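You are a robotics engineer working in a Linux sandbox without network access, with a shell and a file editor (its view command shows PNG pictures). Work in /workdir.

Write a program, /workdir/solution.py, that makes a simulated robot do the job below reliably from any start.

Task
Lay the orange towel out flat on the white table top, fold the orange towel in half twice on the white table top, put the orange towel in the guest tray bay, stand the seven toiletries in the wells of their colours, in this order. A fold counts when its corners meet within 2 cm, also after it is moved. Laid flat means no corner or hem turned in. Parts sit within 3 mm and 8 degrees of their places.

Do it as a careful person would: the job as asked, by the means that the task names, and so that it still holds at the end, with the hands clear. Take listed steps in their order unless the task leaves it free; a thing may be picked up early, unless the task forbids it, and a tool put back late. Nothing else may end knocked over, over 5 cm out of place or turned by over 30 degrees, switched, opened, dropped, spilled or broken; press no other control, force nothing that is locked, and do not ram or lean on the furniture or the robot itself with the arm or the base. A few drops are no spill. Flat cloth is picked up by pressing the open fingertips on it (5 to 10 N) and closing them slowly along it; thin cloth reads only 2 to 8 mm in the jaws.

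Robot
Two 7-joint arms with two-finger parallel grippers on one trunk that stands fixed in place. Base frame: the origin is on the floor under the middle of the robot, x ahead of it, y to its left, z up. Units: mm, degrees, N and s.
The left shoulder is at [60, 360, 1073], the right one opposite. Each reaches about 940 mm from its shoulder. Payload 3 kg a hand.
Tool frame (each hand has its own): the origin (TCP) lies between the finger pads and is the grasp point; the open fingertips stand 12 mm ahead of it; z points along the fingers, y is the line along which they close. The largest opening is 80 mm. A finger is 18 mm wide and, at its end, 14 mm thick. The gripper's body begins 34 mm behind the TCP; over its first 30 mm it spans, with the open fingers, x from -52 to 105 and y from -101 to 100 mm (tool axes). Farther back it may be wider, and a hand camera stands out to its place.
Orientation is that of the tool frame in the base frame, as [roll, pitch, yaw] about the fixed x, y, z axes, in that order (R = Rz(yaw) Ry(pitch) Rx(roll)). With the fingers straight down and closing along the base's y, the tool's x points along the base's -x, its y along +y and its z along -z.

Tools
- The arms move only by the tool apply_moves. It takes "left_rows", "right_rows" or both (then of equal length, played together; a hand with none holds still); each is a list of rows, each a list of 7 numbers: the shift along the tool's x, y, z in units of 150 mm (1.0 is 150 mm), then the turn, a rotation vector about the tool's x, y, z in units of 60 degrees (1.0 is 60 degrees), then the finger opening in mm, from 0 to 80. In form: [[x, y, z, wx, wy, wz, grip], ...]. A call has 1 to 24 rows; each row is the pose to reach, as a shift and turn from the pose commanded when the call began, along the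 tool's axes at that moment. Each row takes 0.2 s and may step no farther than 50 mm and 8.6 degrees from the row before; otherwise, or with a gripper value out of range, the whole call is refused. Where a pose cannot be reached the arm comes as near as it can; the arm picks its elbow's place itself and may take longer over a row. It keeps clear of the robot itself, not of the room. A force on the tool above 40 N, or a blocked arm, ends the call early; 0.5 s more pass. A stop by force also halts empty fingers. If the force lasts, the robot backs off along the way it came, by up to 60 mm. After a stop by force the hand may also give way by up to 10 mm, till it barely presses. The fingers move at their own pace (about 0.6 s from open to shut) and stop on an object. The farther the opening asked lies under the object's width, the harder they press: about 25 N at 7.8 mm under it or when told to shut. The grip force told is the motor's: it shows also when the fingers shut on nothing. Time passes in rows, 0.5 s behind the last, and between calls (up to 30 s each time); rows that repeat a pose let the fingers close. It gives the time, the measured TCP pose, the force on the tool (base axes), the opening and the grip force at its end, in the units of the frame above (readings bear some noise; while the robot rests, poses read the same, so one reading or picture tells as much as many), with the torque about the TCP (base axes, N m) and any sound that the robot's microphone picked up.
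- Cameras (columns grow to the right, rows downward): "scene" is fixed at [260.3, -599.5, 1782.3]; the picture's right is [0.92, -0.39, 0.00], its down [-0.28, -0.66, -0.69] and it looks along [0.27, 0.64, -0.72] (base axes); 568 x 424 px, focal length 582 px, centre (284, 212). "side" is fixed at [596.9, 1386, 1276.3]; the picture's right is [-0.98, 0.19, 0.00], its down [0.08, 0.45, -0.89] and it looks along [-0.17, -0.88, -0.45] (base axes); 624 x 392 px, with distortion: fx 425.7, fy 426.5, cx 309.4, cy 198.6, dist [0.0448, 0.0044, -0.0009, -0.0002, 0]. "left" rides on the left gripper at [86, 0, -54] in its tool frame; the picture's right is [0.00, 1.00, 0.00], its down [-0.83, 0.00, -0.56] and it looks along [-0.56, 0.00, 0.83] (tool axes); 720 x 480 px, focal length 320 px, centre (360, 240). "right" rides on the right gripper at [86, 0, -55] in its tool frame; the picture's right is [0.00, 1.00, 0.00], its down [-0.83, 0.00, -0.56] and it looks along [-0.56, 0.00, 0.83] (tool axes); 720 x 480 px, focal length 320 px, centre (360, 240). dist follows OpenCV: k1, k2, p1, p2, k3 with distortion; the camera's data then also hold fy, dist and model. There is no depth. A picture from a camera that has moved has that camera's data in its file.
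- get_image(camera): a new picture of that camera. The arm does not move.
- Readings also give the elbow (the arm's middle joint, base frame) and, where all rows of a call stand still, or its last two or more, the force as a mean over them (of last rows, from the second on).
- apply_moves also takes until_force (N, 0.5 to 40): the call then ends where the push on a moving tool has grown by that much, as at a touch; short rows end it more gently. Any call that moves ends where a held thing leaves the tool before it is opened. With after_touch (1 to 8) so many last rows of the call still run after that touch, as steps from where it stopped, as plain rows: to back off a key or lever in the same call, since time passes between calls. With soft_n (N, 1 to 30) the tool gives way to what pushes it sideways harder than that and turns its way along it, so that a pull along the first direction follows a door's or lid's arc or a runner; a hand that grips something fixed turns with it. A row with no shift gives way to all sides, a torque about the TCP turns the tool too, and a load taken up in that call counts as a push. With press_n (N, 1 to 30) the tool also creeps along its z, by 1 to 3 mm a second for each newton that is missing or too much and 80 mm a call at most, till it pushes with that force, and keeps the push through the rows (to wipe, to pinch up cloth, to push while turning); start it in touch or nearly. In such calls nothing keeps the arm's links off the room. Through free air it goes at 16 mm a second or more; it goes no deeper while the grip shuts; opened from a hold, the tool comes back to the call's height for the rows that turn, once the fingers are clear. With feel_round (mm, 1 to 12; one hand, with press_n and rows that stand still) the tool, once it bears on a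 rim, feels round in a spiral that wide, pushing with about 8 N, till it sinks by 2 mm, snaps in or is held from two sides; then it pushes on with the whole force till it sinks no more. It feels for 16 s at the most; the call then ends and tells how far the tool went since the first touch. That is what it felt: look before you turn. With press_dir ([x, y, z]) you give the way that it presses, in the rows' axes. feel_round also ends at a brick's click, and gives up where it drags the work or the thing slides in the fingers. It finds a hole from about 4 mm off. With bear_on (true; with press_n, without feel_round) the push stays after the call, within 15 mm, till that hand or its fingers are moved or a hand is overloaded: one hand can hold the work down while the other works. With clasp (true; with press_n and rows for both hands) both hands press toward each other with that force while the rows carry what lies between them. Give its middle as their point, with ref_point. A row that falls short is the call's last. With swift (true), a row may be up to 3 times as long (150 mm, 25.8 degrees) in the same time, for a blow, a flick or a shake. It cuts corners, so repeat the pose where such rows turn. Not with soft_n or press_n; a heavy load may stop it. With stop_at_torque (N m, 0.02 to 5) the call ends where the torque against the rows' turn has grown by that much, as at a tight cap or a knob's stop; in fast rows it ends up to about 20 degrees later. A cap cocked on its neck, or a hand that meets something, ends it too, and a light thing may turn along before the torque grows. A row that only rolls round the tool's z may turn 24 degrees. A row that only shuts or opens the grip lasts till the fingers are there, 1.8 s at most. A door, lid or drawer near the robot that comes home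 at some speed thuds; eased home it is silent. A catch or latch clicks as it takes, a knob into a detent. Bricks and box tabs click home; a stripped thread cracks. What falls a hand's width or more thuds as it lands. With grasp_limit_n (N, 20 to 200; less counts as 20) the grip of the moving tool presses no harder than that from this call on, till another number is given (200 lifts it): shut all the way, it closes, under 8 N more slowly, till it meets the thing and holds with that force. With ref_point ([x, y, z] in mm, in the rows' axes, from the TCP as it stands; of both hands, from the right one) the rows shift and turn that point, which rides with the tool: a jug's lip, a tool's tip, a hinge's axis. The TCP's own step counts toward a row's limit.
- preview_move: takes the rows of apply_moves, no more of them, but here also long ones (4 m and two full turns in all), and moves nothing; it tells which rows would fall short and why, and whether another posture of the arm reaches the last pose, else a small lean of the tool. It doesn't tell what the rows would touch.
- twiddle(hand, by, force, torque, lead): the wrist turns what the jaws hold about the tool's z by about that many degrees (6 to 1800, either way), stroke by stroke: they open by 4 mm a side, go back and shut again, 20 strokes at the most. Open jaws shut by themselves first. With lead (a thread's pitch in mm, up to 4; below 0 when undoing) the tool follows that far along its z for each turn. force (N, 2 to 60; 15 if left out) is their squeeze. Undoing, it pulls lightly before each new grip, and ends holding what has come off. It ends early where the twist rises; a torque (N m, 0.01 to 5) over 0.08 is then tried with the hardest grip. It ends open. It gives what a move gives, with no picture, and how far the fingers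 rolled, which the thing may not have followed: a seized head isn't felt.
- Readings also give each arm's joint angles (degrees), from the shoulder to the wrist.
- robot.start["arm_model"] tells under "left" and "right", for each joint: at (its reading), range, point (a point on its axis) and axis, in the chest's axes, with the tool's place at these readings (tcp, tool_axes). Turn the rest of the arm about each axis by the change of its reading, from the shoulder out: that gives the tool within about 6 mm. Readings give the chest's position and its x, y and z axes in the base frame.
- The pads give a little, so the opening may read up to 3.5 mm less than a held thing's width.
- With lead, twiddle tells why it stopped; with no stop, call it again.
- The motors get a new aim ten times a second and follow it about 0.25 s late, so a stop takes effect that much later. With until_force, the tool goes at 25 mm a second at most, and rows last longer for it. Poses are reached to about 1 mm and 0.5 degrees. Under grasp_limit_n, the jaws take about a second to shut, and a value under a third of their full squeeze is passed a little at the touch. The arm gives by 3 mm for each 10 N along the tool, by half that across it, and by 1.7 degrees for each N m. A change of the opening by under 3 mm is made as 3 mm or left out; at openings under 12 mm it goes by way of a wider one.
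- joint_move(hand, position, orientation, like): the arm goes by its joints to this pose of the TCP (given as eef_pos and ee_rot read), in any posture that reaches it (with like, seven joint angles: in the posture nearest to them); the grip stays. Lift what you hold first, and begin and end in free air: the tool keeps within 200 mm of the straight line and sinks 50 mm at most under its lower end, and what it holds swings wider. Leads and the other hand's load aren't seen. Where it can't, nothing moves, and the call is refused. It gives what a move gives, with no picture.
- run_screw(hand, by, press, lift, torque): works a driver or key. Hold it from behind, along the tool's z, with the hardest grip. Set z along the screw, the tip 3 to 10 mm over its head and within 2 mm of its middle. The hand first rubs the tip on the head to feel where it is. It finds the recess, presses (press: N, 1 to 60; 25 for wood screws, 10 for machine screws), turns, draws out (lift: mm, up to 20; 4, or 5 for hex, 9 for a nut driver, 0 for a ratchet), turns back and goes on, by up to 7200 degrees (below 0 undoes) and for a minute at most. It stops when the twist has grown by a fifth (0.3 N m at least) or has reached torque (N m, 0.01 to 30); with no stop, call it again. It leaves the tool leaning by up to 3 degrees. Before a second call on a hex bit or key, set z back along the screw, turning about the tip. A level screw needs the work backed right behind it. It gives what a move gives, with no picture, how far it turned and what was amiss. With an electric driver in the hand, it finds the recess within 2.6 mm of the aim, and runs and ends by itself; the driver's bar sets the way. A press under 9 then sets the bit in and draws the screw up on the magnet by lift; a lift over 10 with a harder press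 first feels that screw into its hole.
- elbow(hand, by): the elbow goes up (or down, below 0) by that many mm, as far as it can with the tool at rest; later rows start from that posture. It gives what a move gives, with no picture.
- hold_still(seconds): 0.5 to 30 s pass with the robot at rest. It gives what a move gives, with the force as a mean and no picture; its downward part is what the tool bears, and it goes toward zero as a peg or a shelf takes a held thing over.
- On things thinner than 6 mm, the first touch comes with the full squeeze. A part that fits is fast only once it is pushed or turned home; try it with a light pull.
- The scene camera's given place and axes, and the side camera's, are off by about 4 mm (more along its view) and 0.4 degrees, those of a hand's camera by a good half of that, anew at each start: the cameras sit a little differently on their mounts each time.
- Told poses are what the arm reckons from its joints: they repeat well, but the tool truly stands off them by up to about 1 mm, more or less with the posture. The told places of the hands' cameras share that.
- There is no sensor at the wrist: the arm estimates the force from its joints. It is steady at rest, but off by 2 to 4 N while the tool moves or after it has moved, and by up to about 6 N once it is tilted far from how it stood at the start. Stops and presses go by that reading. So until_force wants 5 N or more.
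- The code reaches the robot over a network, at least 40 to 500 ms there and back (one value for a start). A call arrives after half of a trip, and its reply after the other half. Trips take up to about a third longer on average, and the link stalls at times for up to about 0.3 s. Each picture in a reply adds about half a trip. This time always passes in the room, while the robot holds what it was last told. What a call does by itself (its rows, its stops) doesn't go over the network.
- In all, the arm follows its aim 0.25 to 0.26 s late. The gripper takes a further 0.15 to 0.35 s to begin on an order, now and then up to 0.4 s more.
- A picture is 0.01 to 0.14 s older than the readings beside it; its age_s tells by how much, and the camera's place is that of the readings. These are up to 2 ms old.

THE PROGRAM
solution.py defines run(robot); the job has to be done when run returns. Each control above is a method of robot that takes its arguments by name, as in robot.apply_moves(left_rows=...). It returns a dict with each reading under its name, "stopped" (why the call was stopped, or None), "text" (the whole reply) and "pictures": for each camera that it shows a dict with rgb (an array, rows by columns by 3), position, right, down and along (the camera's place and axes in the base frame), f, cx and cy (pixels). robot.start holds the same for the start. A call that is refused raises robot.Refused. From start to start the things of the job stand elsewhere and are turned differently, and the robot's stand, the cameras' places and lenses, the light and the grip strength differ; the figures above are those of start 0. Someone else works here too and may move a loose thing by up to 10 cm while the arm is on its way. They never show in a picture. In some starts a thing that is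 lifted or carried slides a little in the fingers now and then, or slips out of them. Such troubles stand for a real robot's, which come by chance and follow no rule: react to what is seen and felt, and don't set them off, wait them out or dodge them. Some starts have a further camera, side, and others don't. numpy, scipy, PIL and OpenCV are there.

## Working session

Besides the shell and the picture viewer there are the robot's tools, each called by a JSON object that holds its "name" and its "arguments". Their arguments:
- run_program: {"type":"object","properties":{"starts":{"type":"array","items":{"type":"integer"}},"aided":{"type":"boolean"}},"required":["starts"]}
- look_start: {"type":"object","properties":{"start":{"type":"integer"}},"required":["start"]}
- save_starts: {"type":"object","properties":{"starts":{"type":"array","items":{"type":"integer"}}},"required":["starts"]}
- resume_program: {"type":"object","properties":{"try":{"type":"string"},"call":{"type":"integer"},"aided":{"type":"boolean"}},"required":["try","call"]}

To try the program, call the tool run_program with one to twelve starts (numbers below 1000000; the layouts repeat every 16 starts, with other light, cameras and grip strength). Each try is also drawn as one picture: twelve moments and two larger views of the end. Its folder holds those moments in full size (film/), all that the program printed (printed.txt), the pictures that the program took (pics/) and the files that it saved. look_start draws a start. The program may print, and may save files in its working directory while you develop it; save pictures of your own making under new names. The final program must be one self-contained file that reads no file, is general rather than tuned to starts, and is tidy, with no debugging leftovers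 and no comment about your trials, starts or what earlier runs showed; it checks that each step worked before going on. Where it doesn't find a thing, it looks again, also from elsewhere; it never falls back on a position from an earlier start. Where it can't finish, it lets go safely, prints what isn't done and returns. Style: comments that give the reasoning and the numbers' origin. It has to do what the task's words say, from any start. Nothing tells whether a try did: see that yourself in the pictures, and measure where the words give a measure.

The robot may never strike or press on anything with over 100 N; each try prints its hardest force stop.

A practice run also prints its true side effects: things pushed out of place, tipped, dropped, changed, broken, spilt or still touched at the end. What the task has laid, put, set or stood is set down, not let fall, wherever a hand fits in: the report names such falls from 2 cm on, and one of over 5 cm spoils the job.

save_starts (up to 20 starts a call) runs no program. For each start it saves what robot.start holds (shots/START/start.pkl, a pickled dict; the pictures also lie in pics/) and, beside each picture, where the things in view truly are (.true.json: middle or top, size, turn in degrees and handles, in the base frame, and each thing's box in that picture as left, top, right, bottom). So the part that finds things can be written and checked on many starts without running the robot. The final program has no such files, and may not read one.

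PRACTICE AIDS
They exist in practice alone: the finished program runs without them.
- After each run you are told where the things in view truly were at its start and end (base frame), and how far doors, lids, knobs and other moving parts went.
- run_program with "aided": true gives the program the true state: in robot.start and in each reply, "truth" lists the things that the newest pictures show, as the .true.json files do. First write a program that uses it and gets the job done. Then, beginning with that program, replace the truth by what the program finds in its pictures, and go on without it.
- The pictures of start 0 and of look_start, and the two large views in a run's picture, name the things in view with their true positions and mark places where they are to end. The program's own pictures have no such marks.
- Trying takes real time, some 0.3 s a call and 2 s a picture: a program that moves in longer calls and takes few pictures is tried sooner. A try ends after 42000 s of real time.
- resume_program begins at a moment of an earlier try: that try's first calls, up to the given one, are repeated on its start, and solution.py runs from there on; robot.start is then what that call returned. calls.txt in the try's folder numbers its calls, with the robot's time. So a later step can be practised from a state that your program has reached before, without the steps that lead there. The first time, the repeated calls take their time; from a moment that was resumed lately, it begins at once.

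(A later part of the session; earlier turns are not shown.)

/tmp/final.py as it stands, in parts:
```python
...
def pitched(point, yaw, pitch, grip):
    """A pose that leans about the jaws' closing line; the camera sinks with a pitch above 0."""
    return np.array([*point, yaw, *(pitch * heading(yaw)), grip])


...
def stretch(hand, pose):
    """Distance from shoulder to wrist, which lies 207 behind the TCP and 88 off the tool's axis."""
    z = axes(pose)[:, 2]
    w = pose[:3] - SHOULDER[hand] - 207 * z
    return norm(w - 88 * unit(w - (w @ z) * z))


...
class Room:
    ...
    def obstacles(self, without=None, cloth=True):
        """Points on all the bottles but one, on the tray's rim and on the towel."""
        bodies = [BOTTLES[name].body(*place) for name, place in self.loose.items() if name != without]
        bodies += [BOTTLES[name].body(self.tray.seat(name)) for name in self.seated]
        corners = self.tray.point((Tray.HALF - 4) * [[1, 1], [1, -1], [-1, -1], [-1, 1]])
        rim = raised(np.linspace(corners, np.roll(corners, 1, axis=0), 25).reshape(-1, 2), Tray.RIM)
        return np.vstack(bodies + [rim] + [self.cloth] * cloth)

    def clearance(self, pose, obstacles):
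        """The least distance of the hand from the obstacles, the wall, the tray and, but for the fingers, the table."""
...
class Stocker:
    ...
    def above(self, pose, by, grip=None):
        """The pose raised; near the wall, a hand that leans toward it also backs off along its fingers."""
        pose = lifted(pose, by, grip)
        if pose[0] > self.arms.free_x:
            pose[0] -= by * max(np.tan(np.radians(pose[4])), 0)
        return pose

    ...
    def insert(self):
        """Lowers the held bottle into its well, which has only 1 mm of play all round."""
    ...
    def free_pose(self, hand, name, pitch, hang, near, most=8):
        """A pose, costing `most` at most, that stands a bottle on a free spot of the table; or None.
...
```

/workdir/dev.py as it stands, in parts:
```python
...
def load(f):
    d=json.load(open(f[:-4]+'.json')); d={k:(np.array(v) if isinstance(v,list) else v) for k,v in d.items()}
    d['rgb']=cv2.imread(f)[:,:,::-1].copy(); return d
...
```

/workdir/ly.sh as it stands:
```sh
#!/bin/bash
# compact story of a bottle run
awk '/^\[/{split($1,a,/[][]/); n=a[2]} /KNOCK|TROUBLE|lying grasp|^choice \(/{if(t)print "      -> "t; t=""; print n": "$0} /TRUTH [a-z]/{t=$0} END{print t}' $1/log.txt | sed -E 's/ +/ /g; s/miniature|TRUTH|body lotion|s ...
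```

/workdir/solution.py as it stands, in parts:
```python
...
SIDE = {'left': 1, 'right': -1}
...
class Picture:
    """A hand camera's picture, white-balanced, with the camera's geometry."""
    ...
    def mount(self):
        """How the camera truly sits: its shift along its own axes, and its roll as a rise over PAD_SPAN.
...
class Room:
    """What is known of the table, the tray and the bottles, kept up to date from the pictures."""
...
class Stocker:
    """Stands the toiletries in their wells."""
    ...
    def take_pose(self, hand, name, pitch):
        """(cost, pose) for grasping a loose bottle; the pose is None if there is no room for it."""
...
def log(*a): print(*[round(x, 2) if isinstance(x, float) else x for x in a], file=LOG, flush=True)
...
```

{"name": "run_program", "arguments": {"starts": [102,103,104,105,106,107,108,109,110,111], "aided": true}}

```text
start 102: the program ran to its end; ended at 526 s after 238 calls; force stops 0; side effects: none; picture: runs/057_start102/film.png
truly, at the start (base frame, mm): orange towel middle [567.0, 155.0, 758.0], its own corners [[503.0, 119.0, 743.0], [579.0, 35.0, 743.0], [664.0, 288.0, 744.0], [428.0, 244.0, 744.0]], 32% lying open; white table top top [665.0, -60.0, 740.0], turned -90.0 degrees; guest tray bay top [540.0, -318.0, 746.0], turned -90.0 degrees; green shampoo miniature middle [929.0, -421.0, 782.0], turned -33.0 degrees; yellow conditioner miniature middle [826.0, -351.0, 782.0], turned 142.0 degrees; blue shower gel miniature middle [820.0, -219.0, 777.0], turned -80.0 degrees; pink body lotion miniature middle [745.0, -366.0, 777.0], turned 168.0 degrees; purple bath foam miniature middle [738.0, -484.0, 785.0], turned -38.0 degrees; white hand wash miniature middle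 [706.0, -134.0, 779.0], turned -15.0 degrees; red face cream pot middle [831.0, -423.0, 765.0], turned 140.0 degrees
truly, at the end (base frame, mm): orange towel middle [538.0, -317.0, 759.0], its own corners [[662.0, -259.0, 749.0], [662.0, -264.0, 755.0], [662.0, -269.0, 761.0], [662.0, -263.0, 768.0]], 26% lying open; white table top top [665.0, -60.0, 740.0], turned -90.0 degrees; guest tray bay top [540.0, -318.0, 746.0], turned -90.0 degrees; green shampoo miniature middle [676.0, -468.0, 788.0], turned 117.0 degrees; yellow conditioner miniature middle [629.0, -468.0, 788.0], turned 141.0 degrees; blue shower gel miniature middle [585.0, -467.0, 783.0], turned -80.0 degrees; pink body lotion miniature middle [540.0, -467.0, 783.0], turned 138.0 degrees; purple bath foam miniature middle [495.0, -468.0, 790.0], turned 2.0 degrees; white hand wash miniature middle [450.0, -467.0, 785.0], turned -54.0 degrees; red face cream pot middle [405.0, -467.0, 771.0], turned 139.0 degrees; folded pyjama top middle [587.0, 693.0, 771.0], turned -89.0 degrees; folded pyjama top middle [590.0, 698.0, 750.0], turned -91.0 degrees

start 103: the program ran to its end; ended at 554 s after 229 calls; force stops 0; side effects: none; picture: runs/057_start103/film.png
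truly, at the start (base frame, mm): orange towel middle [614.0, 132.0, 762.0], its own corners [[567.0, 91.0, 743.0], [654.0, 28.0, 746.0], [674.0, 274.0, 744.0], [499.0, 113.0, 747.0]], 25% lying open; white table top top [665.0, 40.0, 740.0], turned -90.0 degrees; guest tray bay top [540.0, -218.0, 746.0], turned -90.0 degrees; green shampoo miniature middle [776.0, -479.0, 782.0], turned 21.0 degrees; yellow conditioner miniature middle [830.0, -80.0, 782.0], turned -157.0 degrees; blue shower gel miniature middle [708.0, -464.0, 777.0], turned -96.0 degrees; pink body lotion miniature middle [887.0, -231.0, 777.0], turned -93.0 degrees; purple bath foam miniature middle [627.0, -34.0, 785.0], turned -129.0 degrees; white hand wash miniature middle [833.0, -170.0, 779.0], turned 66.0 degrees; red face cream pot middle [844.0, -294.0, 765.0], turned 17.0 degrees; bamboo guest tray middle [540.0, -250.0, 753.0], turned -90.0 degrees; hand towel middle [932.0, -6.0, 965.0], its own corners [[937.0, -146.0, 828.0], [944.0, 134.0, 835.0], [924.0, 126.0, 853.0], [924.0, -144.0, 859.0]], 8% lying open
truly, at the end (base frame, mm): orange towel middle [545.0, -216.0, 758.0], its own corners [[669.0, -153.0, 755.0], [665.0, -149.0, 749.0], [658.0, -159.0, 771.0], [670.0, -158.0, 760.0]], 26% lying open; white table top top [665.0, 40.0, 740.0], turned -90.0 degrees; guest tray bay top [540.0, -218.0, 746.0], turned -90.0 degrees; green shampoo miniature middle [675.0, -368.0, 788.0], turned 21.0 degrees; yellow conditioner miniature middle [631.0, -367.0, 788.0], turned 164.0 degrees; blue shower gel miniature middle [585.0, -368.0, 783.0], turned -76.0 degrees; pink body lotion miniature middle [541.0, -367.0, 783.0], turned -63.0 degrees; purple bath foam miniature middle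 [495.0, -368.0, 790.0], turned -90.0 degrees; white hand wash miniature middle [450.0, -367.0, 785.0], turned 76.0 degrees; red face cream pot middle [404.0, -367.0, 771.0], turned 57.0 degrees; folded pyjama top middle [587.0, 793.0, 771.0], turned -89.0 degrees; folded pyjama top middle [590.0, 797.0, 750.0], turned -91.0 degrees

start 104: the program ran to its end; ended at 691 s after 295 calls; force stops 0; side effects: none; picture: runs/057_start104/film.png
truly, at the start (base frame, mm): orange towel middle [489.0, 142.0, 761.0], its own corners [[402.0, 111.0, 743.0], [507.0, 34.0, 743.0], [617.0, 247.0, 743.0], [377.0, 255.0, 744.0]], 28% lying open; white table top top [615.0, -60.0, 740.0], turned -90.0 degrees; guest tray bay top [490.0, -318.0, 746.0], turned -90.0 degrees; green shampoo miniature middle [695.0, -290.0, 782.0], turned 138.0 degrees; yellow conditioner miniature middle [801.0, -334.0, 782.0], turned -166.0 degrees; blue shower gel miniature middle [737.0, -470.0, 777.0], turned 0.0 degrees; pink body lotion miniature middle [712.0, -64.0, 777.0], turned 33.0 degrees; purple bath foam miniature middle [696.0, -402.0, 785.0], turned 43.0 degrees; white hand wash miniature middle [754.0, 17.0, 779.0], turned -45.0 degrees; red face cream pot middle [862.0, -495.0, 765.0], turned 133.0 degrees; bamboo guest tray middle [490.0, -350.0, 753.0], turned -90.0 degrees; hand towel middle [882.0, -106.0, 965.0], its own corners [[887.0, -246.0, 828.0], [894.0, 35.0, 835.0], [874.0, 27.0, 853.0], [874.0, -244.0, 859.0]], 8% lying open
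truly, at the end (base frame, mm): orange towel middle [493.0, -316.0, 759.0], its own corners [[616.0, -256.0, 749.0], [619.0, -267.0, 755.0], [619.0, -272.0, 761.0], [613.0, -260.0, 771.0]], 26% lying open; white table top top [615.0, -60.0, 740.0], turned -90.0 degrees; guest tray bay top [490.0, -318.0, 746.0], turned -90.0 degrees; green shampoo miniature middle [626.0, -467.0, 788.0], turned 108.0 degrees; yellow conditioner miniature middle [580.0, -467.0, 788.0], turned 154.0 degrees; blue shower gel miniature middle [536.0, -467.0, 783.0], turned -80.0 degrees; pink body lotion miniature middle [490.0, -468.0, 783.0], turned 33.0 degrees; purple bath foam miniature middle [445.0, -467.0, 790.0], turned 84.0 degrees; white hand wash miniature middle [400.0, -468.0, 785.0], turned 13.0 degrees; red face cream pot middle [355.0, -468.0, 771.0], turned 154.0 degrees; folded pyjama top middle [537.0, 693.0, 771.0], turned -89.0 degrees; folded pyjama top middle [540.0, 698.0, 750.0], turned -91.0 degrees; bamboo guest tray middle [490.0, -350.0, 753.0], turned -90.0 degrees

start 105: the program ran to its end; ended at 544 s after 234 calls; force stops 0; side effects: none; picture: runs/057_start105/film.png
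truly, at the start (base frame, mm): orange towel middle [511.0, 182.0, 760.0], its own corners [[444.0, 150.0, 743.0], [528.0, 68.0, 743.0], [594.0, 318.0, 744.0], [397.0, 205.0, 769.0]], 28% lying open; white table top top [615.0, -10.0, 740.0], turned -90.0 degrees; guest tray bay top [490.0, -268.0, 746.0], turned -90.0 degrees; green shampoo miniature middle [718.0, -147.0, 782.0], turned 12.0 degrees; yellow conditioner miniature middle [623.0, -101.0, 782.0], turned 28.0 degrees; blue shower gel miniature middle [706.0, -87.0, 777.0], turned 73.0 degrees; pink body lotion miniature middle [783.0, -281.0, 777.0], turned -7.0 degrees; purple bath foam miniature middle [753.0, -488.0, 785.0], turned 145.0 degrees; white hand wash miniature middle [695.0, -252.0, 779.0], turned -70.0 degrees; red face cream pot middle [791.0, -223.0, 765.0], turned 129.0 degrees; bamboo guest tray middle [490.0, -300.0, 753.0], turned -90.0 degrees; hand towel middle [882.0, -56.0, 965.0], its own corners [[887.0, -196.0, 828.0], [894.0, 85.0, 835.0], [874.0, 77.0, 853.0], [874.0, -194.0, 859.0]], 8% lying open
truly, at the end (base frame, mm): orange towel middle [491.0, -270.0, 758.0], its own corners [[609.0, -203.0, 755.0], [608.0, -200.0, 749.0], [603.0, -207.0, 771.0], [615.0, -208.0, 760.0]], 26% lying open; white table top top [615.0, -10.0, 740.0], turned -90.0 degrees; guest tray bay top [490.0, -268.0, 746.0], turned -90.0 degrees; green shampoo miniature middle [625.0, -418.0, 788.0], turned 82.0 degrees; yellow conditioner miniature middle [580.0, -418.0, 788.0], turned 28.0 degrees; blue shower gel miniature middle [535.0, -417.0, 783.0], turned 118.0 degrees; pink body lotion miniature middle [490.0, -418.0, 783.0], turned -78.0 degrees; purple bath foam miniature middle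 [445.0, -418.0, 790.0], turned -175.0 degrees; white hand wash miniature middle [400.0, -418.0, 785.0], turned -50.0 degrees; red face cream pot middle [355.0, -418.0, 771.0], turned -111.0 degrees; folded pyjama top middle [537.0, 743.0, 771.0], turned -89.0 degrees; folded pyjama top middle [540.0, 748.0, 750.0], turned -91.0 degrees

start 106: the program ran to its end; ended at 945 s after 352 calls; force stops 0; side effects: none; picture: runs/057_start106/film.png
truly, at the start (base frame, mm): orange towel middle [689.0, 71.0, 762.0], its own corners [[625.0, 48.0, 743.0], [682.0, -41.0, 744.0], [805.0, 195.0, 744.0], [581.0, 98.0, 763.0]], 27% lying open; white table top top [715.0, -60.0, 740.0], turned -90.0 degrees; guest tray bay top [590.0, -318.0, 746.0], turned -90.0 degrees; green shampoo miniature middle [793.0, -366.0, 782.0], turned -135.0 degrees; yellow conditioner miniature middle [883.0, -309.0, 782.0], turned 124.0 degrees; blue shower gel miniature middle [889.0, -125.0, 777.0], turned 74.0 degrees; pink body lotion miniature middle [838.0, -205.0, 777.0], turned -99.0 degrees; purple bath foam miniature middle [856.0, -439.0, 785.0], turned -33.0 degrees; white hand wash miniature middle [716.0, -174.0, 779.0], turned -153.0 degrees; red face cream pot middle [788.0, -57.0, 765.0], turned 176.0 degrees; bamboo guest tray middle [590.0, -350.0, 753.0], turned -90.0 degrees
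truly, at the end (base frame, mm): orange towel middle [589.0, -318.0, 760.0], its own corners [[716.0, -272.0, 761.0], [710.0, -264.0, 768.0], [717.0, -262.0, 750.0], [714.0, -271.0, 755.0]], 26% lying open; white table top top [715.0, -60.0, 740.0], turned -90.0 degrees; guest tray bay top [590.0, -318.0, 746.0], turned -90.0 degrees; green shampoo miniature middle [725.0, -467.0, 788.0], turned -135.0 degrees; yellow conditioner miniature middle [681.0, -468.0, 788.0], turned 153.0 degrees; blue shower gel miniature middle [635.0, -467.0, 783.0], turned 65.0 degrees; pink body lotion miniature middle [590.0, -468.0, 783.0], turned -89.0 degrees; purple bath foam miniature middle [545.0, -467.0, 790.0], turned 16.0 degrees; white hand wash miniature middle [500.0, -468.0, 785.0], turned -153.0 degrees; red face cream pot middle [456.0, -468.0, 771.0], turned 174.0 degrees; folded pyjama top middle [637.0, 693.0, 771.0], turned -89.0 degrees; folded pyjama top middle [640.0, 698.0, 750.0], turned -91.0 degrees
Starting the towel over, since a layer slipped from the fingers.

start 107: the program ran to its end; ended at 735 s after 327 calls; force stops 0; side effects: none; picture: runs/057_start107/film.png
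truly, at the start (base frame, mm): orange towel middle [479.0, 157.0, 759.0], its own corners [[443.0, 102.0, 743.0], [538.0, 50.0, 747.0], [512.0, 310.0, 744.0], [312.0, 180.0, 744.0]], 33% lying open; white table top top [615.0, -60.0, 740.0], turned -90.0 degrees; guest tray bay top [490.0, -318.0, 746.0], turned -90.0 degrees; green shampoo miniature middle [600.0, -561.0, 782.0], turned 118.0 degrees; yellow conditioner miniature middle [744.0, -355.0, 782.0], turned 34.0 degrees; blue shower gel miniature middle [877.0, -425.0, 777.0], turned 71.0 degrees; pink body lotion miniature middle [846.0, -256.0, 777.0], turned -168.0 degrees; purple bath foam miniature middle [680.0, -150.0, 785.0], turned -50.0 degrees; white hand wash miniature middle [732.0, 17.0, 779.0], turned -22.0 degrees; red face cream pot middle [699.0, -80.0, 765.0], turned 75.0 degrees; bamboo guest tray middle [490.0, -350.0, 753.0], turned -90.0 degrees; hand towel middle [882.0, -106.0, 965.0], its own corners [[887.0, -246.0, 828.0], [894.0, 35.0, 835.0], [874.0, 27.0, 853.0], [874.0, -244.0, 859.0]], 8% lying open
truly, at the end (base frame, mm): orange towel middle [489.0, -314.0, 760.0], its own corners [[614.0, -252.0, 750.0], [616.0, -265.0, 756.0], [607.0, -263.0, 762.0], [607.0, -259.0, 769.0]], 26% lying open; white table top top [615.0, -60.0, 740.0], turned -90.0 degrees; guest tray bay top [490.0, -318.0, 746.0], turned -90.0 degrees; green shampoo miniature middle [626.0, -467.0, 788.0], turned -172.0 degrees; yellow conditioner miniature middle [581.0, -467.0, 788.0], turned 34.0 degrees; blue shower gel miniature middle [535.0, -468.0, 783.0], turned 133.0 degrees; pink body lotion miniature middle [489.0, -467.0, 783.0], turned -178.0 degrees; purple bath foam miniature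 middle [445.0, -467.0, 790.0], turned -9.0 degrees; white hand wash miniature middle [400.0, -468.0, 785.0], turned 18.0 degrees; red face cream pot middle [356.0, -468.0, 771.0], turned 42.0 degrees; folded pyjama top middle [537.0, 693.0, 771.0], turned -89.0 degrees; folded pyjama top middle [540.0, 698.0, 750.0], turned -91.0 degrees; bamboo guest tray middle [490.0, -350.0, 753.0], turned -90.0 degrees

start 108: the program ran to its end; ended at 533 s after 257 calls; force stops 0; side effects: none; picture: runs/057_start108/film.png
truly, at the start (base frame, mm): orange towel middle [539.0, 74.0, 762.0], its own corners [[493.0, 35.0, 743.0], [581.0, -29.0, 745.0], [590.0, 216.0, 744.0], [442.0, 21.0, 763.0]], 25% lying open; white table top top [665.0, -60.0, 740.0], turned -90.0 degrees; guest tray bay top [540.0, -318.0, 746.0], turned -90.0 degrees; green shampoo miniature middle [673.0, -573.0, 782.0], turned 14.0 degrees; yellow conditioner miniature middle [757.0, -154.0, 782.0], turned 55.0 degrees; blue shower gel miniature middle [686.0, -147.0, 777.0], turned -107.0 degrees; pink body lotion miniature middle [743.0, -497.0, 777.0], turned 142.0 degrees; purple bath foam miniature middle [905.0, -315.0, 785.0], turned 106.0 degrees; white hand wash miniature middle [944.0, -400.0, 779.0], turned -50.0 degrees; red face cream pot middle [790.0, -253.0, 765.0], turned -125.0 degrees; bamboo guest tray middle [540.0, -350.0, 753.0], turned -90.0 degrees; hand towel middle [932.0, -106.0, 965.0], its own corners [[937.0, -246.0, 828.0], [944.0, 34.0, 835.0], [924.0, 26.0, 853.0], [924.0, -244.0, 859.0]], 8% lying open
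truly, at the end (base frame, mm): orange towel middle [542.0, -317.0, 759.0], its own corners [[659.0, -251.0, 755.0], [665.0, -251.0, 749.0], [656.0, -259.0, 771.0], [665.0, -260.0, 760.0]], 26% lying open; white table top top [665.0, -60.0, 740.0], turned -90.0 degrees; guest tray bay top [540.0, -318.0, 746.0], turned -90.0 degrees; green shampoo miniature middle [675.0, -469.0, 788.0], turned 64.0 degrees; yellow conditioner miniature middle [629.0, -468.0, 788.0], turned 56.0 degrees; blue shower gel miniature middle [585.0, -468.0, 783.0], turned -143.0 degrees; pink body lotion miniature middle [539.0, -468.0, 783.0], turned 142.0 degrees; purple bath foam miniature middle [813.0, -300.0, 785.0], turned 76.0 degrees; white hand wash miniature middle [944.0, -400.0, 779.0], turned -50.0 degrees; red face cream pot middle [405.0, -467.0, 771.0], turned -102.0 degrees; folded pyjama top middle [587.0, 693.0, 771.0], turned -89.0 degrees; folded pyjama top middle [590.0, 697.0, 750.0], turned -91.0 degrees
Not done: these toiletries are not in their wells: purple, white.

start 109: the program ran to its end; ended at 645 s after 272 calls; force stops 0; side effects: none; picture: runs/057_start109/film.png
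truly, at the start (base frame, mm): orange towel middle [437.0, 68.0, 761.0], its own corners [[392.0, 23.0, 743.0], [488.0, -34.0, 743.0], [491.0, 212.0, 743.0], [302.0, 36.0, 743.0]], 26% lying open; white table top top [565.0, -60.0, 740.0], turned -90.0 degrees; guest tray bay top [440.0, -318.0, 746.0], turned -90.0 degrees; green shampoo miniature middle [531.0, -156.0, 782.0], turned -26.0 degrees; yellow conditioner miniature middle [736.0, -282.0, 782.0], turned 133.0 degrees; blue shower gel miniature middle [674.0, -188.0, 777.0], turned -104.0 degrees; pink body lotion miniature middle [644.0, -401.0, 777.0], turned -47.0 degrees; purple bath foam miniature middle [639.0, -243.0, 785.0], turned -13.0 degrees; white hand wash miniature middle [827.0, -464.0, 779.0], turned 36.0 degrees; red face cream pot middle [671.0, -117.0, 765.0], turned 155.0 degrees; hand towel middle [832.0, -106.0, 965.0], its own corners [[837.0, -246.0, 828.0], [844.0, 34.0, 835.0], [824.0, 26.0, 853.0], [824.0, -244.0, 859.0]], 8% lying open; bamboo guest tray middle [440.0, -350.0, 753.0], turned -90.0 degrees
truly, at the end (base frame, mm): orange towel middle [447.0, -317.0, 760.0], its own corners [[568.0, -260.0, 769.0], [566.0, -260.0, 759.0], [570.0, -265.0, 755.0], [576.0, -258.0, 750.0]], 26% lying open; guest tray bay top [440.0, -318.0, 746.0], turned -90.0 degrees; green shampoo miniature middle [575.0, -467.0, 788.0], turned 14.0 degrees; yellow conditioner miniature middle [530.0, -467.0, 788.0], turned 133.0 degrees; blue shower gel miniature middle [485.0, -467.0, 783.0], turned -64.0 degrees; pink body lotion miniature middle [440.0, -468.0, 783.0], turned -47.0 degrees; purple bath foam miniature middle [395.0, -468.0, 790.0], turned 16.0 degrees; white hand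 wash miniature middle [351.0, -467.0, 785.0], turned -164.0 degrees; red face cream pot middle [304.0, -468.0, 771.0], turned 145.0 degrees; folded pyjama top middle [487.0, 693.0, 771.0], turned -89.0 degrees; folded pyjama top middle [490.0, 697.0, 750.0], turned -91.0 degrees; bamboo guest tray middle [440.0, -350.0, 753.0], turned -90.0 degrees

start 110: the program ran to its end; ended at 924 s after 396 calls; force stops 2, the hardest at 92 N; side effects: none; picture: runs/057_start110/film.png
truly, at the start (base frame, mm): orange towel middle [461.0, 124.0, 762.0], its own corners [[398.0, 102.0, 743.0], [449.0, 6.0, 746.0], [574.0, 244.0, 744.0], [373.0, 146.0, 753.0]], 26% lying open; white table top top [565.0, -10.0, 740.0], turned -90.0 degrees; guest tray bay top [440.0, -268.0, 746.0], turned -90.0 degrees; green shampoo miniature middle [760.0, -66.0, 782.0], turned 88.0 degrees; yellow conditioner miniature middle [741.0, -126.0, 782.0], turned 91.0 degrees; blue shower gel miniature middle [643.0, -218.0, 777.0], turned 143.0 degrees; pink body lotion miniature middle [821.0, -288.0, 777.0], turned 35.0 degrees; purple bath foam miniature middle [754.0, -478.0, 785.0], turned 65.0 degrees; white hand wash miniature middle [696.0, -399.0, 779.0], turned -58.0 degrees; red face cream pot middle [679.0, -484.0, 765.0], turned 37.0 degrees; bamboo guest tray middle [440.0, -300.0, 753.0], turned -90.0 degrees; hand towel middle [832.0, -56.0, 965.0], its own corners [[837.0, -196.0, 828.0], [844.0, 84.0, 835.0], [824.0, 76.0, 853.0], [824.0, -194.0, 859.0]], 8% lying open
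truly, at the end (base frame, mm): orange towel middle [444.0, -268.0, 759.0], its own corners [[564.0, -210.0, 755.0], [566.0, -207.0, 749.0], [563.0, -210.0, 772.0], [568.0, -214.0, 761.0]], 26% lying open; white table top top [565.0, -10.0, 740.0], turned -90.0 degrees; guest tray bay top [440.0, -268.0, 746.0], turned -90.0 degrees; green shampoo miniature middle [576.0, -417.0, 788.0], turned -132.0 degrees; yellow conditioner miniature middle [530.0, -418.0, 788.0], turned 31.0 degrees; blue shower gel miniature middle [485.0, -417.0, 783.0], turned 143.0 degrees; pink body lotion miniature middle [639.0, -322.0, 767.0], turned 64.0 degrees; purple bath foam miniature middle [716.0, -489.0, 785.0], turned 64.0 degrees; white hand wash miniature middle [350.0, -418.0, 785.0], turned 22.0 degrees; red face cream pot middle [304.0, -418.0, 771.0], turned 150.0 degrees; folded pyjama top middle [487.0, 743.0, 771.0], turned -89.0 degrees; folded pyjama top middle [490.0, 747.0, 750.0], turned -91.0 degrees
Not done: these toiletries are not in their wells: pink, purple.

start 111: the program ran to its end; ended at 1542 s after 643 calls; force stops 0; side effects: gt shower gel on the floor; picture: runs/057_start111/film.png
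truly, at the start (base frame, mm): orange towel middle [579.0, 184.0, 762.0], its own corners [[517.0, 164.0, 743.0], [573.0, 72.0, 743.0], [686.0, 301.0, 744.0], [466.0, 198.0, 757.0]], 27% lying open; white table top top [615.0, 90.0, 740.0], turned -90.0 degrees; guest tray bay top [490.0, -168.0, 746.0], turned -90.0 degrees; green shampoo miniature middle [721.0, 183.0, 782.0], turned -132.0 degrees; yellow conditioner miniature middle [785.0, -152.0, 782.0], turned -107.0 degrees; blue shower gel miniature middle [856.0, -142.0, 777.0], turned -179.0 degrees; pink body lotion miniature middle [711.0, -226.0, 777.0], turned 49.0 degrees; purple bath foam miniature middle [829.0, -368.0, 785.0], turned -43.0 degrees; white hand wash miniature middle [773.0, 50.0, 779.0], turned 143.0 degrees; red face cream pot middle [699.0, 54.0, 765.0], turned 82.0 degrees; bamboo guest tray middle [490.0, -200.0, 753.0], turned -90.0 degrees; hand towel middle [882.0, 44.0, 965.0], its own corners [[887.0, -96.0, 828.0], [894.0, 185.0, 835.0], [874.0, 177.0, 853.0], [874.0, -94.0, 859.0]], 8% lying open
truly, at the end (base frame, mm): orange towel middle [492.0, -170.0, 759.0], its own corners [[613.0, -113.0, 755.0], [614.0, -113.0, 749.0], [609.0, -112.0, 770.0], [620.0, -114.0, 760.0]], 26% lying open; white table top top [615.0, 90.0, 740.0], turned -90.0 degrees; guest tray bay top [490.0, -168.0, 746.0], turned -90.0 degrees; green shampoo miniature middle [626.0, -317.0, 788.0], turned -3.0 degrees; yellow conditioner miniature middle [580.0, -317.0, 788.0], turned -107.0 degrees; blue shower gel miniature middle [651.0, -627.0, 40.0], turned 112.0 degrees; pink body lotion miniature middle [490.0, -317.0, 783.0], turned 49.0 degrees; purple bath foam miniature middle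 [445.0, -318.0, 790.0], turned -85.0 degrees; white hand wash miniature middle [401.0, -317.0, 785.0], turned 103.0 degrees; red face cream pot middle [355.0, -317.0, 771.0], turned -129.0 degrees; folded pyjama top middle [537.0, 843.0, 771.0], turned -89.0 degrees; folded pyjama top middle [540.0, 848.0, 750.0], turned -91.0 degrees
Starting the towel over, since a layer slipped from the fingers.
Not done: these toiletries are not in their wells: blue.
```

```bash
cd /workdir; python3 st.py 057 | cut -c1-220; ./ly.sh runs/057_start108 | tail -45
```

```text
057/102 flat@77 f1@98 R(+3 +3) L(-4 -19) | fold2@114 (+4 -3)(+2 -4)(+4 -4) =6 | bay@129 (-5 +0)(-10 +0)(-4 +0) =10 gap 13.0 11.5
057/103 flat@69 f1@87 R(+0 -4) L(+6 -11) | fold2@103 (+3 +4)(-2 +8)(-9 +1) =12 | bay@118 (-4 +4)(-9 +5)(-10 -7) =13 gap 13.0 11.5
057/104 flat@88 f1@106 R(-1 +2) L(-6 -19) | fold2@125 (+0 -2)(-3 -3)(+3 -9) =9 | bay@140 (-11 +3)(-16 +3)(-4 -3) =16 gap 13.2 0.0
      / a bottle slipped in the fingers / a bottle slipped in the fingers
057/105 flat@77 f1@95 R(-1 -1) L(+5 -9) | fold2@111 (+1 +0)(-2 +6)(-7 -3) =10 | bay@126 (-3 +1)(-8 +7)(-7 -5) =12 gap 14.0 12.0
057/106 flat@78 f1@96 R(-1 +0) L(+1 -12) | fold2@112 (+2 +1)(-3 +6)(-2 -1) =7 | bay@125 (+13 +6)(+7 +13)(+13 +8) =15 gap 11.9 4.7
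057/106 flat@184 f1@202 R(+1 +7) L(-3 -15) | fold2@218 (+3 -6)(+3 -7)(+8 -9) =12 | bay@235 (-9 -3)(-10 -1)(-2 -7) =10 gap 13.3 11.9
      / a layer slipped from the fingers
057/107 flat@75 f1@93 R(+2 +3) L(-5 -15) | fold2@112 (+2 -3)(+2 -10)(+7 -13) =15 | bay@128 (-13 +2)(-11 -7)(-7 -7) =13 gap 13.0 0.0
      / a bottle slipped in the fingers / a bottle slipped in the fingers / a bottle slipped in the fingers
057/108 flat@66 f1@84 R(-1 +2) L(+5 -11) | fold2@100 (+1 -2)(-6 +5)(-11 -3) =12 | bay@116 (+0 -6)(-9 +0)(-8 -9) =12 gap 12.5 11.0
      / no bottle can be moved aside / no bottle can be moved aside / no bottle can be moved aside / no bottle can be moved aside / no bottle can be moved aside / no bottle can be moved aside / no bottle can be moved asi
057/109 flat@111 f1@129 R(-4 +6) L(+2 -17) | fold2@145 (-4 -5)(+0 -9)(-5 -6) =9 | bay@161 (-7 -6)(-2 -10)(-2 -8) =10 gap 12.6 11.4
      / the towel slipped from the fingers
057/110 flat@80 f1@98 R(-1 +2) L(+1 -13) | fold2@117 (+2 -1)(-1 +1)(-3 -6) =7 | bay@132 (-3 -2)(-7 +2)(-3 -3) =7 gap 14.8 0.0
      / a bottle slipped in the fingers / the arm was stopped: stopped in row 9 (right hand): the forc / the arm was stopped: stopped in row 11 (right hand): the arm / the arm was stopped: stopped in row 17 (right hand):
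057/111 flat@92 f1@111 R(+0 -3) L(+3 -12) | fold2@127 (+3 +4)(+0 +6)(-4 -2) =9 | bay@140 (+83 +208)(+78 +215)(+77 +212) =229 gap 9.6 4.0
057/111 flat@239 f1@258 R(+1 -1) L(+2 -11) | fold2@274 (+3 +2)(+3 +6)(+0 -2) =9 | bay@293 (+0 -1)(-1 +6)(+1 -5) =11 gap 12.0 0.0
      / a layer slipped from the fingers / the red bottle did not go into its well / a bottle slipped in the fingers / a bottle slipped in the fingers / a bottle slipped in the fingers

116: choice ('pink', 'right', 0) []  ->  pink   [539, -468, 784.0] 0
129: choice ('red', 'right', 0) []  ->  red  [405, -467, 771.0] 0
143: choice ('yellow', 'right', 0) []  ->  yellow   [629, -469, 788.0] 1
157: choice ('blue', 'right', 0) []  ->  blue   [585, -467, 783.0] 0
172: choice ('green', 'right', 0) []  ->  purple   [813, -301, 785.0] 0
196: TROUBLE no bottle can be moved aside
198: TROUBLE no bottle can be moved aside
200: TROUBLE no bottle can be moved aside
202: TROUBLE no bottle can be moved aside
204: TROUBLE no bottle can be moved aside
206: TROUBLE no bottle can be moved aside
208: TROUBLE no bottle can be moved aside
210: TROUBLE no bottle can be moved aside
212: TROUBLE no bottle can be moved aside
214: TROUBLE no bottle can be moved aside
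216: TROUBLE no bottle can be moved aside
218: TROUBLE no bottle can be moved aside
220: TROUBLE no bottle can be moved aside
222: TROUBLE no bottle can be moved aside
224: TROUBLE no bottle can be moved aside
226: TROUBLE no bottle can be moved aside
228: TROUBLE no bottle can be moved aside
230: TROUBLE no bottle can be moved aside
232: TROUBLE no bottle can be moved aside
234: TROUBLE no bottle can be moved aside
236: TROUBLE no bottle can be moved aside
238: TROUBLE no bottle can be moved aside
240: TROUBLE no bottle can be moved aside
242: TROUBLE no bottle can be moved aside
244: TROUBLE no bottle can be moved aside
246: TROUBLE no bottle can be moved aside
248: TROUBLE no bottle can be moved aside
250: TROUBLE no bottle can be moved aside
252: TROUBLE no bottle can be moved aside
254: TROUBLE no bottle can be moved aside
```

```bash
cd /workdir && grep -n "choice\|site" runs/057_start108/log.txt | head -12; cat plan_sim.py; cat dev.py | head -60
```

```text
16:site [400.3   0.7] []
208:choice ('pink', 'right', 0) []
227:choice ('red', 'right', 0) []
248:choice ('yellow', 'right', 0) []
269:choice ('blue', 'right', 0) []
292:choice ('green', 'right', 0) []
313:choice None []
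326:choice None []
337:choice None []
348:choice None []
359:choice None []
370:choice None []
# offline: runs the Stocker's planning on true places, with the moves stubbed out
import sys, json, glob, time, importlib.util, numpy as np, collections
spec=importlib.util.spec_from_file_location('sol','solution.py'); S=importlib.util.module_from_spec(spec); spec.loader.exec_module(S)
S.log=lambda *a:None
def things(n):
    T={}
    for f in glob.glob(f'shots/{n}/pics/*.true.json'):
        for t in json.load(open(f))['things']: T[t['name']]=t
    return T
class A: pass
def make(n, jitter=None):
    T=things(n); tx,ty,_=T['white table top']['top']
    arms=A(); arms.free_x=tx+328-230; arms.pose={h:np.array([340,680*S.SIDE[h],1020,0,0,0,80.]) for h in S.HANDS}
    r=S.Room(arms); r.near,r.far,r.left,r.right=tx-328,tx+328,ty+598,ty-598
    r.tray=S.Tray([tx-125,ty-290],0.,['red','white','purple','pink','blue','yellow','green'])
    ys=np.arange(r.right-100,r.left+100,10.); r.bare_wall=ys[(ys<ty-186-35)|(ys>ty+95+35)]
    for k,t in T.items():
        c=k.split()[0]
        if c in S.BOTTLES and 'table' not in k: r.loose[c]=np.array([*t['centre'][:2],740.]),S.UP
    assert len(r.loose)==7,(n,r.loose.keys())
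    if jitter is not None:
        name=jitter.choice(list(r.loose))
        for _ in range(200):
            p=r.loose[name][0]+[*(jitter.uniform(40,100)*S.heading(jitter.uniform(0,360))),0]
            if p[0]<r.far-35 and p[1]>r.right+35 and np.any(np.abs(r.tray.local(p[:2]))>S.Tray.HALF+25) and all(S.norm(p-q[0])>45 for m,q in r.loose.items() if m!=name):
                r.loose[name]=p,S.UP; break
    return r
def stub(st, out):
    room=st.room
    def take(name,hand,pitch):
        assert st.take_pose(hand,name,pitch)[1] is not None
        foot,_=room.loose.pop(name); st.hand,st.bottle,st.pitch,st.hang=hand,S.BOTTLES[name],pitch,st.hold_height(S.BOTTLES[name])
        room.arms.pose[hand][:2]=foot[:2]; out.append(f'{name[:3]}{hand[0].upper()}{pitch or ""}')
    def insert():
        assert st.put_pose(st.hand,st.bottle.name,st.pitch,room.obstacles())[1] is not None
        room.seated.add(st.bottle.name); st.bottle=None
    def let_go(*a): st.bottle=None; out[-1]='('+out[-1]+')'
    st.take,st.insert,st.let_go=take,insert,let_go
    st.bring=st.lower=lambda *a,**k:0
    room.check_wells=lambda:None
    known=dict(room.loose)
    def scan(): raise SystemError('rescan')
    room.scan=scan
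def sim(n,jitter=None):
    r=make(n,jitter); st=S.Stocker(r); out=[]; stub(st,out); t=time.time()
    f=S.Folder(r,st)
    try:
        f.clear_site(); site=r.site; out.append('|')
        bay=r.tray.point(S.Tray.BAY); r.cloth=S.grid(bay[0]+np.arange(-125,126,20),bay[1]+np.arange(-80,81,20),760).reshape(-1,3)
        r.site=None; r.bay_top=S.Tray.FLOOR+18
        st.run(); res='ok'
    except (S.Trouble,SystemError) as e: res='FAIL '+str(e)+str({k:v[0][:2].round().tolist() for k,v in r.loose.items()})
    return f'{n} {site} {" ".join(out)} {res} {time.time()-t:.0f}s'
if __name__=='__main__':
    reps=int(sys.argv[1])
    for n in map(int,sys.argv[2:] or range(16)):
        if not reps: print(sim(n),flush=True)
        for k in range(reps): print(sim(n,np.random.default_rng(100*n+k)),flush=True)
import json,cv2,numpy as np,pickle,glob,os
def load(f):
    d=json.load(open(f[:-4]+'.json')); d={k:(np.array(v) if isinstance(v,list) else v) for k,v in d.items()}
    d['rgb']=cv2.imread(f)[:,:,::-1].copy(); return d
def things(s):
    T={}
    for f in glob.glob(f'shots/{s}/pics/*.true.json'):
        for t in json.load(open(f))['things']: T[t['name']]=t
    return T
def proj(p,X):
    d=np.asarray(X,float)-p['position']; z=d@p['along']
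    return np.stack([p['cx']+p['f']*(d@p['right'])/z,p['cy']+p['f']*(d@p['down'])/z],-1)
def ortho(p,x0,x1,y0,y1,z=743,s=1.):
    X,Y=np.meshgrid(np.arange(x0,x1,s),np.arange(y0,y1,s),indexing='ij')
    uv=proj(p,np.stack([X,Y,np.full(X.shape,z)],-1)).astype(np.float32)-.5
    return cv2.remap(p['rgb'],uv[...,0],uv[...,1],cv2.INTER_CUBIC)
def pic_of(run,call):
    import re
    calls=[int(m.group(1)) for m in re.finditer(r'^\[(\d+)\] get_i',open(run+'/log.txt').read(),re.M)]
    pics=[f for f in sorted(glob.glob(run+'/pics/*.png'),key=lambda f:int(os.path.basename(f).split('_')[0])) if not os.path.basename(f).startswith('000')]
    return pics[len(pics)-len(calls)+calls.index(call)]
def draw(o,pts=(),label=''):
    im=np.ascontiguousarray(np.clip(o.rgb*200,0,255).astype(np.uint8)[...,::-1])
    f=lambda p: tuple((np.array(p[:2])-o.origin)[::-1].round().astype(int).tolist())
    for k in o.corners:
        cv2.circle(im,f(k.point),6,(0,255,0),1); cv2.putText(im,'%.0f/%.1f'%(k.angle,k.bend),f(k.point),0,.5,(255,0,0))
    for q in pts: cv2.circle(im,f(q),2,(255,0,255),-1)
    return im
```

View /workdir/runs/057_start108/film.png

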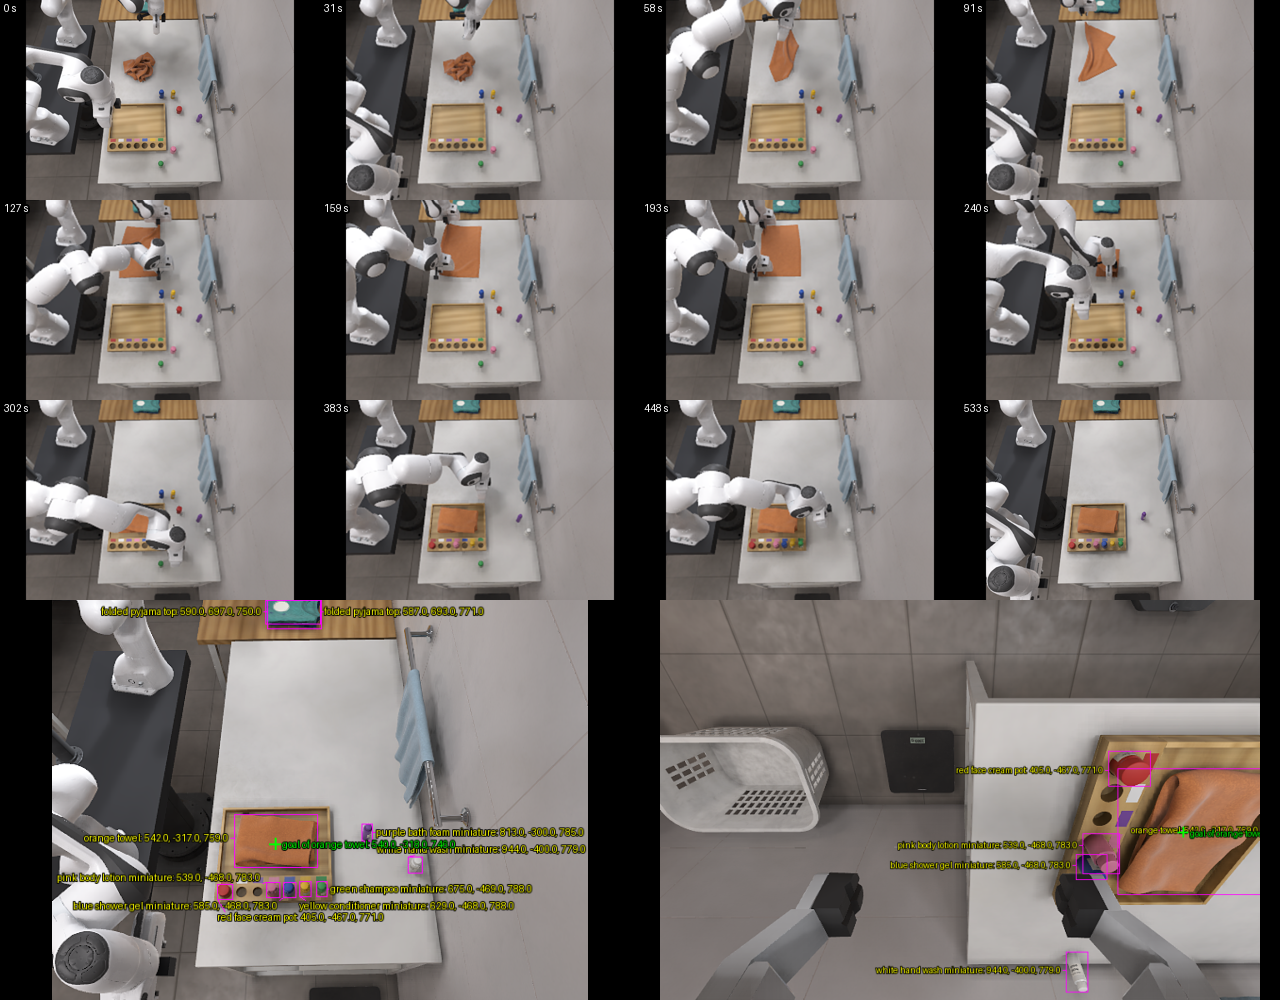

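```bash
cd /workdir && cat > replay.py <<'EOF'
# replays the survey of a run from its pictures
import sys, glob, os, importlib.util, numpy as np, re
from dev import load
np.set_printoptions(precision=1, suppress=True, linewidth=200)
def module(path='solution.py'):
    spec=importlib.util.spec_from_file_location('sol',path); S=importlib.util.module_from_spec(spec); spec.loader.exec_module(S)
    S.log=lambda *a:None; S.show=lambda *a:None
    return S
def survey(S, run):
    pics=[f for f in sorted(glob.glob(run+'/pics/*.png'),key=lambda f:int(os.path.basename(f).split('_')[0])) if not os.path.basename(f).startswith('000')]
    n=len(re.findall(r'^\[(\d+)\] get_i',open(run+'/log.txt').read(),re.M)); pics=iter(pics[len(pics)-n:])
    class Arms(S.Arms):
        def __init__(s): s.mount={}; s.free_x=660; s.pose={h:np.array([340,680*S.SIDE[h],1020,0,0,0,80.]) for h in S.HANDS}
        def move(s,*a,**k): pass
        def picture(s,hand):
            shot=load(next(pics))
            if hand not in s.mount: s.mount[hand]=S.Picture(shot).mount()
            return S.Picture(shot,80,s.mount[hand])
        def look(s,hand,*a): return s.picture(hand)
    room=S.Room(Arms()); room.survey(); return room
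if __name__=='__main__':
    S=module(); r=survey(S,sys.argv[1])
    print(r.near,r.far,r.right,r.left,r.tray.centre,r.tray.angle); print(r.bare_wall)
    for k,v in r.loose.items(): print(k,v)
    st=S.Stocker(r)
    for name in sys.argv[2:]:
        for p in S.PITCHES+S.STEEP_PITCHES: print(name,p,[st.take_pose(h,name,p) for h in S.HANDS])
EOF
python3 replay.py runs/057_start108 white
```

```text
335.31838939744034 990.4885517569386 -660.6747281717917 540.7125968529008 [ 538.3 -349.5] 0.0672834881548601
[-680.7 -670.7 -660.7 -650.7 -640.7 -630.7 -620.7 -610.7 -600.7 -590.7 -580.7 -570.7 -560.7 -550.7 -540.7 -530.7 -520.7 -510.7 -500.7 -490.7 -480.7 -470.7 -460.7 -450.7 -440.7 -430.7 -420.7 -410.7 -400.7 -390.7 -380.7 -370.7 -360.7 -350.7 -340.7
 -330.7 -320.7 -310.7 -300.7 -290.7   69.3   79.3   89.3   99.3  109.3  119.3  129.3  139.3  149.3  319.3  329.3  339.3  349.3  359.3  369.3]
pink (array([ 743. , -498.2,  740. ]), array([0., 0., 1.]))
blue (array([ 684.5, -147.8,  740. ]), array([0., 0., 1.]))
yellow (array([ 755.9, -153.6,  740. ]), array([0., 0., 1.]))
green (array([ 672.6, -573. ,  740. ]), array([0., 0., 1.]))
red (array([ 788.5, -253.5,  740. ]), array([0., 0., 1.]))
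white (array([ 942.2, -399.5,  740. ]), array([0., 0., 1.]))
purple (array([ 903.2, -315.3,  740. ]), array([0., 0., 1.]))
white 0 [(inf, None), (inf, None)]
white 12 [(inf, None), (inf, None)]
white -15 [(inf, None), (inf, None)]
white 22 [(inf, None), (inf, None)]
white -25 [(inf, None), (inf, None)]
white 30 [(inf, None), (inf, None)]
white 35 [(inf, None), (inf, None)]
white -35 [(inf, None), (inf, None)]
white 40 [(inf, None), (inf, None)]
white -45 [(inf, None), (inf, None)]
white -55 [(inf, None), (inf, None)]
white -62 [(inf, None), (inf, None)]
white -70 [(inf, None), (inf, None)]
```

```bash
cd /workdir && cat > /tmp/t1.py <<'EOF'
import sys; sys.path.insert(0,'/workdir')
from replay import *
S=module(); r=survey(S,'runs/057_start108'); st=S.Stocker(r)
for n in ('pink','blue','yellow','green','red'): r.loose.pop(n); r.seated.add(n)
r.loose['purple']=np.array([813,-300,740.]),S.UP
for p in (22,25,28,30,32,35,37,40,42,45):
    print(p,st.take_pose('right','white',p))
    pose=S.pitched(r.loose['white'][0]+[0,0,58],0,p,48)
    print('     ',[round(S.stretch('right',st.above(pose,b))) for b in (0,30,60,95)],[round(r.clearance(st.above(pose,b),r.obstacles('white'))) for b in (0,30,60,95)])
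EOF
python3 /tmp/t1.py
```

```text
22 (inf, None)
      [733, 717, 702, 686] [4, 16, 28, 42]
25 (inf, None)
      [727, 708, 691, 672] [7, 21, 35, 51]
28 (inf, None)
      [721, 700, 680, 659] [9, 25, 41, 60]
30 (inf, None)
      [717, 695, 674, 650] [11, 29, 46, 66]
32 (inf, None)
      [714, 690, 667, 642] [13, 32, 51, 73]
35 (inf, None)
      [710, 683, 657, 629] [16, 37, 50, 74]
37 (np.float64(0.0), array([ 942.2, -399.5,  798. ,    0. ,   37. ,    0. ,   48. ]))
      [707, 679, 651, 621] [18, 41, 47, 72]
40 (np.float64(4.985470875251167), array([ 942.2, -399.5,  798. ,    0. ,   40. ,    0. ,   48. ]))
      [704, 673, 642, 608] [12, 40, 42, 69]
42 (np.float64(13.139759487934498), array([ 942.2, -399.5,  798. ,    0. ,   42. ,    0. ,   48. ]))
      [703, 669, 637, 600] [7, 37, 38, 65]
45 (inf, None)
      [701, 664, 628, 588] [1, 31, 33, 56]
```

```bash
cd /workdir && cat >> /tmp/t1.py <<'EOF'
r.site=None
for x in (942,944,946,948):
    r.loose['white']=np.array([x,-400,740.]),S.UP
    print(x,st.take_pose('right','white',40), st.free_pose('right','white',40,58,np.array([x,-400]),8))
print(r.site)
EOF
python3 /tmp/t1.py | tail -5; sed -n 313,326p runs/057_start108/log.txt | cut -c1-200
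```

```text
942 (np.float64(4.985470875251167), array([ 942., -400.,  798.,    0.,   40.,    0.,   48.])) [ 815.3 -450.7  798.    50.    25.7   30.6   48. ]
944 (np.float64(4.985470875251167), array([ 944., -400.,  798.,    0.,   40.,    0.,   48.])) [ 815.3 -450.7  798.    50.    25.7   30.6   48. ]
946 (np.float64(4.985470875251167), array([ 946., -400.,  798.,    0.,   40.,    0.,   48.])) [ 815.3 -450.7  798.    50.    25.7   30.6   48. ]
948 (inf, None) [ 815.3 -450.7  798.    50.    25.7   30.6   48. ]
None
choice None []
[187] apply 2s t=437.6  R [ 885.  -315.9  859. ] [ 180.   22. -150.] F [ 0.5  0.3 -0.2] gap 80.0 [-16  62  28  66 -19  38 -23] 
[188] get_i 1s t=None {'camera': 'right'} 
[189] apply 1s t=439.8  R [ 888.9 -314.3  859.3] [ 180.   22. -150.] F [0.5 0.  1.4] gap 44.9 [-16  62  28  64 -19  38 -23] 
[190] apply 2s t=442.9 {'until_force': 6} R [ 907.9 -315.1  804.8] [ 180.   22. -150.] F [1.2 2.4 2. ] gap 44.9 [-12  74  26  49 -18  41 -26] 
[191] apply 2s t=444.8  R [ 907.7 -314.6  804.4] [ 180.   22. -150.] F [1.1 2.6 1.6] gap 24.9 [-12  74  26  49 -18  41 -26] 
[192] apply 4s t=448.1  R [ 815.9 -300.6  825.7] [180.  22. 180.] F [ 1.1  0.3 -1.3] gap 24.9 [ -5  48  10  92 -21  20  19] 
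     TRUTH purple bath foam miniature [813.0, -301.0, 806.0] 0
[193] apply 3s t=450.8 {'until_force': 5} R [ 816.7 -300.3  804.5] [180.  22. 180.] F [-0.2  0.6 -1.6] gap 24.9 [ -4  51   9  90 -22  18  20] row 10 (right hand): the force on the tool changed by as m
     TRUTH purple bath foam miniature [813.0, -301.0, 785.0] 0
[194] apply 2s t=452.1 {'until_force': 5} R [ 816.1 -300.4  804.2] [180.  22. 180.] F [ 0.5  0.  -0.8] gap 24.9 [ -4  51   8  90 -22  18  20] row 3 (right hand): the force on the tool changed by as mu
[195] apply 1s t=453.4  R [ 816.2 -300.5  805.3] [180.  22. 180.] F [ 0.5 -0.3 -0.3] gap 34.8 [ -4  51   9  91 -22  18  20] 
[196] apply 1s t=455.2  R [ 779.6 -300.6  893.6] [180.  22. 180.] F [ 1.3  2.9 -1.4] gap 34.8 [ -6  35  11 104 -20  21  19] 
choice None []
```

```bash
cd /workdir && ./ly.sh runs/057_start110 | cut -c1-150 | tail -42
```

```text
  ->  blue   [717, -248, 777.0] 0
132: choice ('blue', 'right', 0) []  ->  blue   [485, -417, 783.0] 0
145: choice ('yellow', 'right', 12) []  ->  yellow   [530, -417, 788.0] 0
159: choice ('green', 'right', 12) []  ->  green   [576, -417, 788.0] 1
181: choice ('pink', 'right', 22) []  ->  pink   [639, -322, 767.0] 71
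192: TROUBLE a bottle slipped in the fingers
213: TROUBLE the arm was stopped: stopped in row 9 (right hand): the force on the tool passed its limit at 92 N (the readings are from after the stop)
215: choice ('red', 'right', 30) ['pink']  ->  red  [304, -418, 771.0] 0
233: choice ('white', 'right', -15) ['pink']  ->  white   [350, -418, 785.0] 0
257: TROUBLE the arm was stopped: stopped in row 11 (right hand): the arm was blocked; the commanded pose is now the measured one
260: TROUBLE the arm was stopped: stopped in row 17 (right hand): the arm was blocked; the commanded pose is now the measured one  ->  purple   [716, 
294: TROUBLE the arm was stopped: stopped in row 9 (right hand): the arm was blocked; the commanded pose is now the measured one
297: TROUBLE the arm was stopped: stopped in row 17 (right hand): the arm was blocked; the commanded pose is now the measured one
300: TROUBLE the arm was stopped: stopped in row 17 (right hand): the arm was blocked; the commanded pose is now the measured one  ->  purple   [716, 
334: TROUBLE the arm was stopped: stopped in row 9 (right hand): the arm was blocked; the commanded pose is now the measured one
337: TROUBLE the arm was stopped: stopped in row 17 (right hand): the arm was blocked; the commanded pose is now the measured one
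340: TROUBLE the arm was stopped: stopped in row 17 (right hand): the arm was blocked; the commanded pose is now the measured one  ->  purple   [715, 
374: TROUBLE the arm was stopped: stopped in row 9 (right hand): the arm was blocked (hand on something outside); the commanded pose is now the measur
377: TROUBLE the arm was stopped: stopped in row 17 (right hand): the arm was blocked; the commanded pose is now the measured one
380: TROUBLE the arm was stopped: stopped in row 17 (right hand): the force on the tool passed its limit at 40 N (the readings are from after the stop
  purple   [715, -489, 785.0] 0
```

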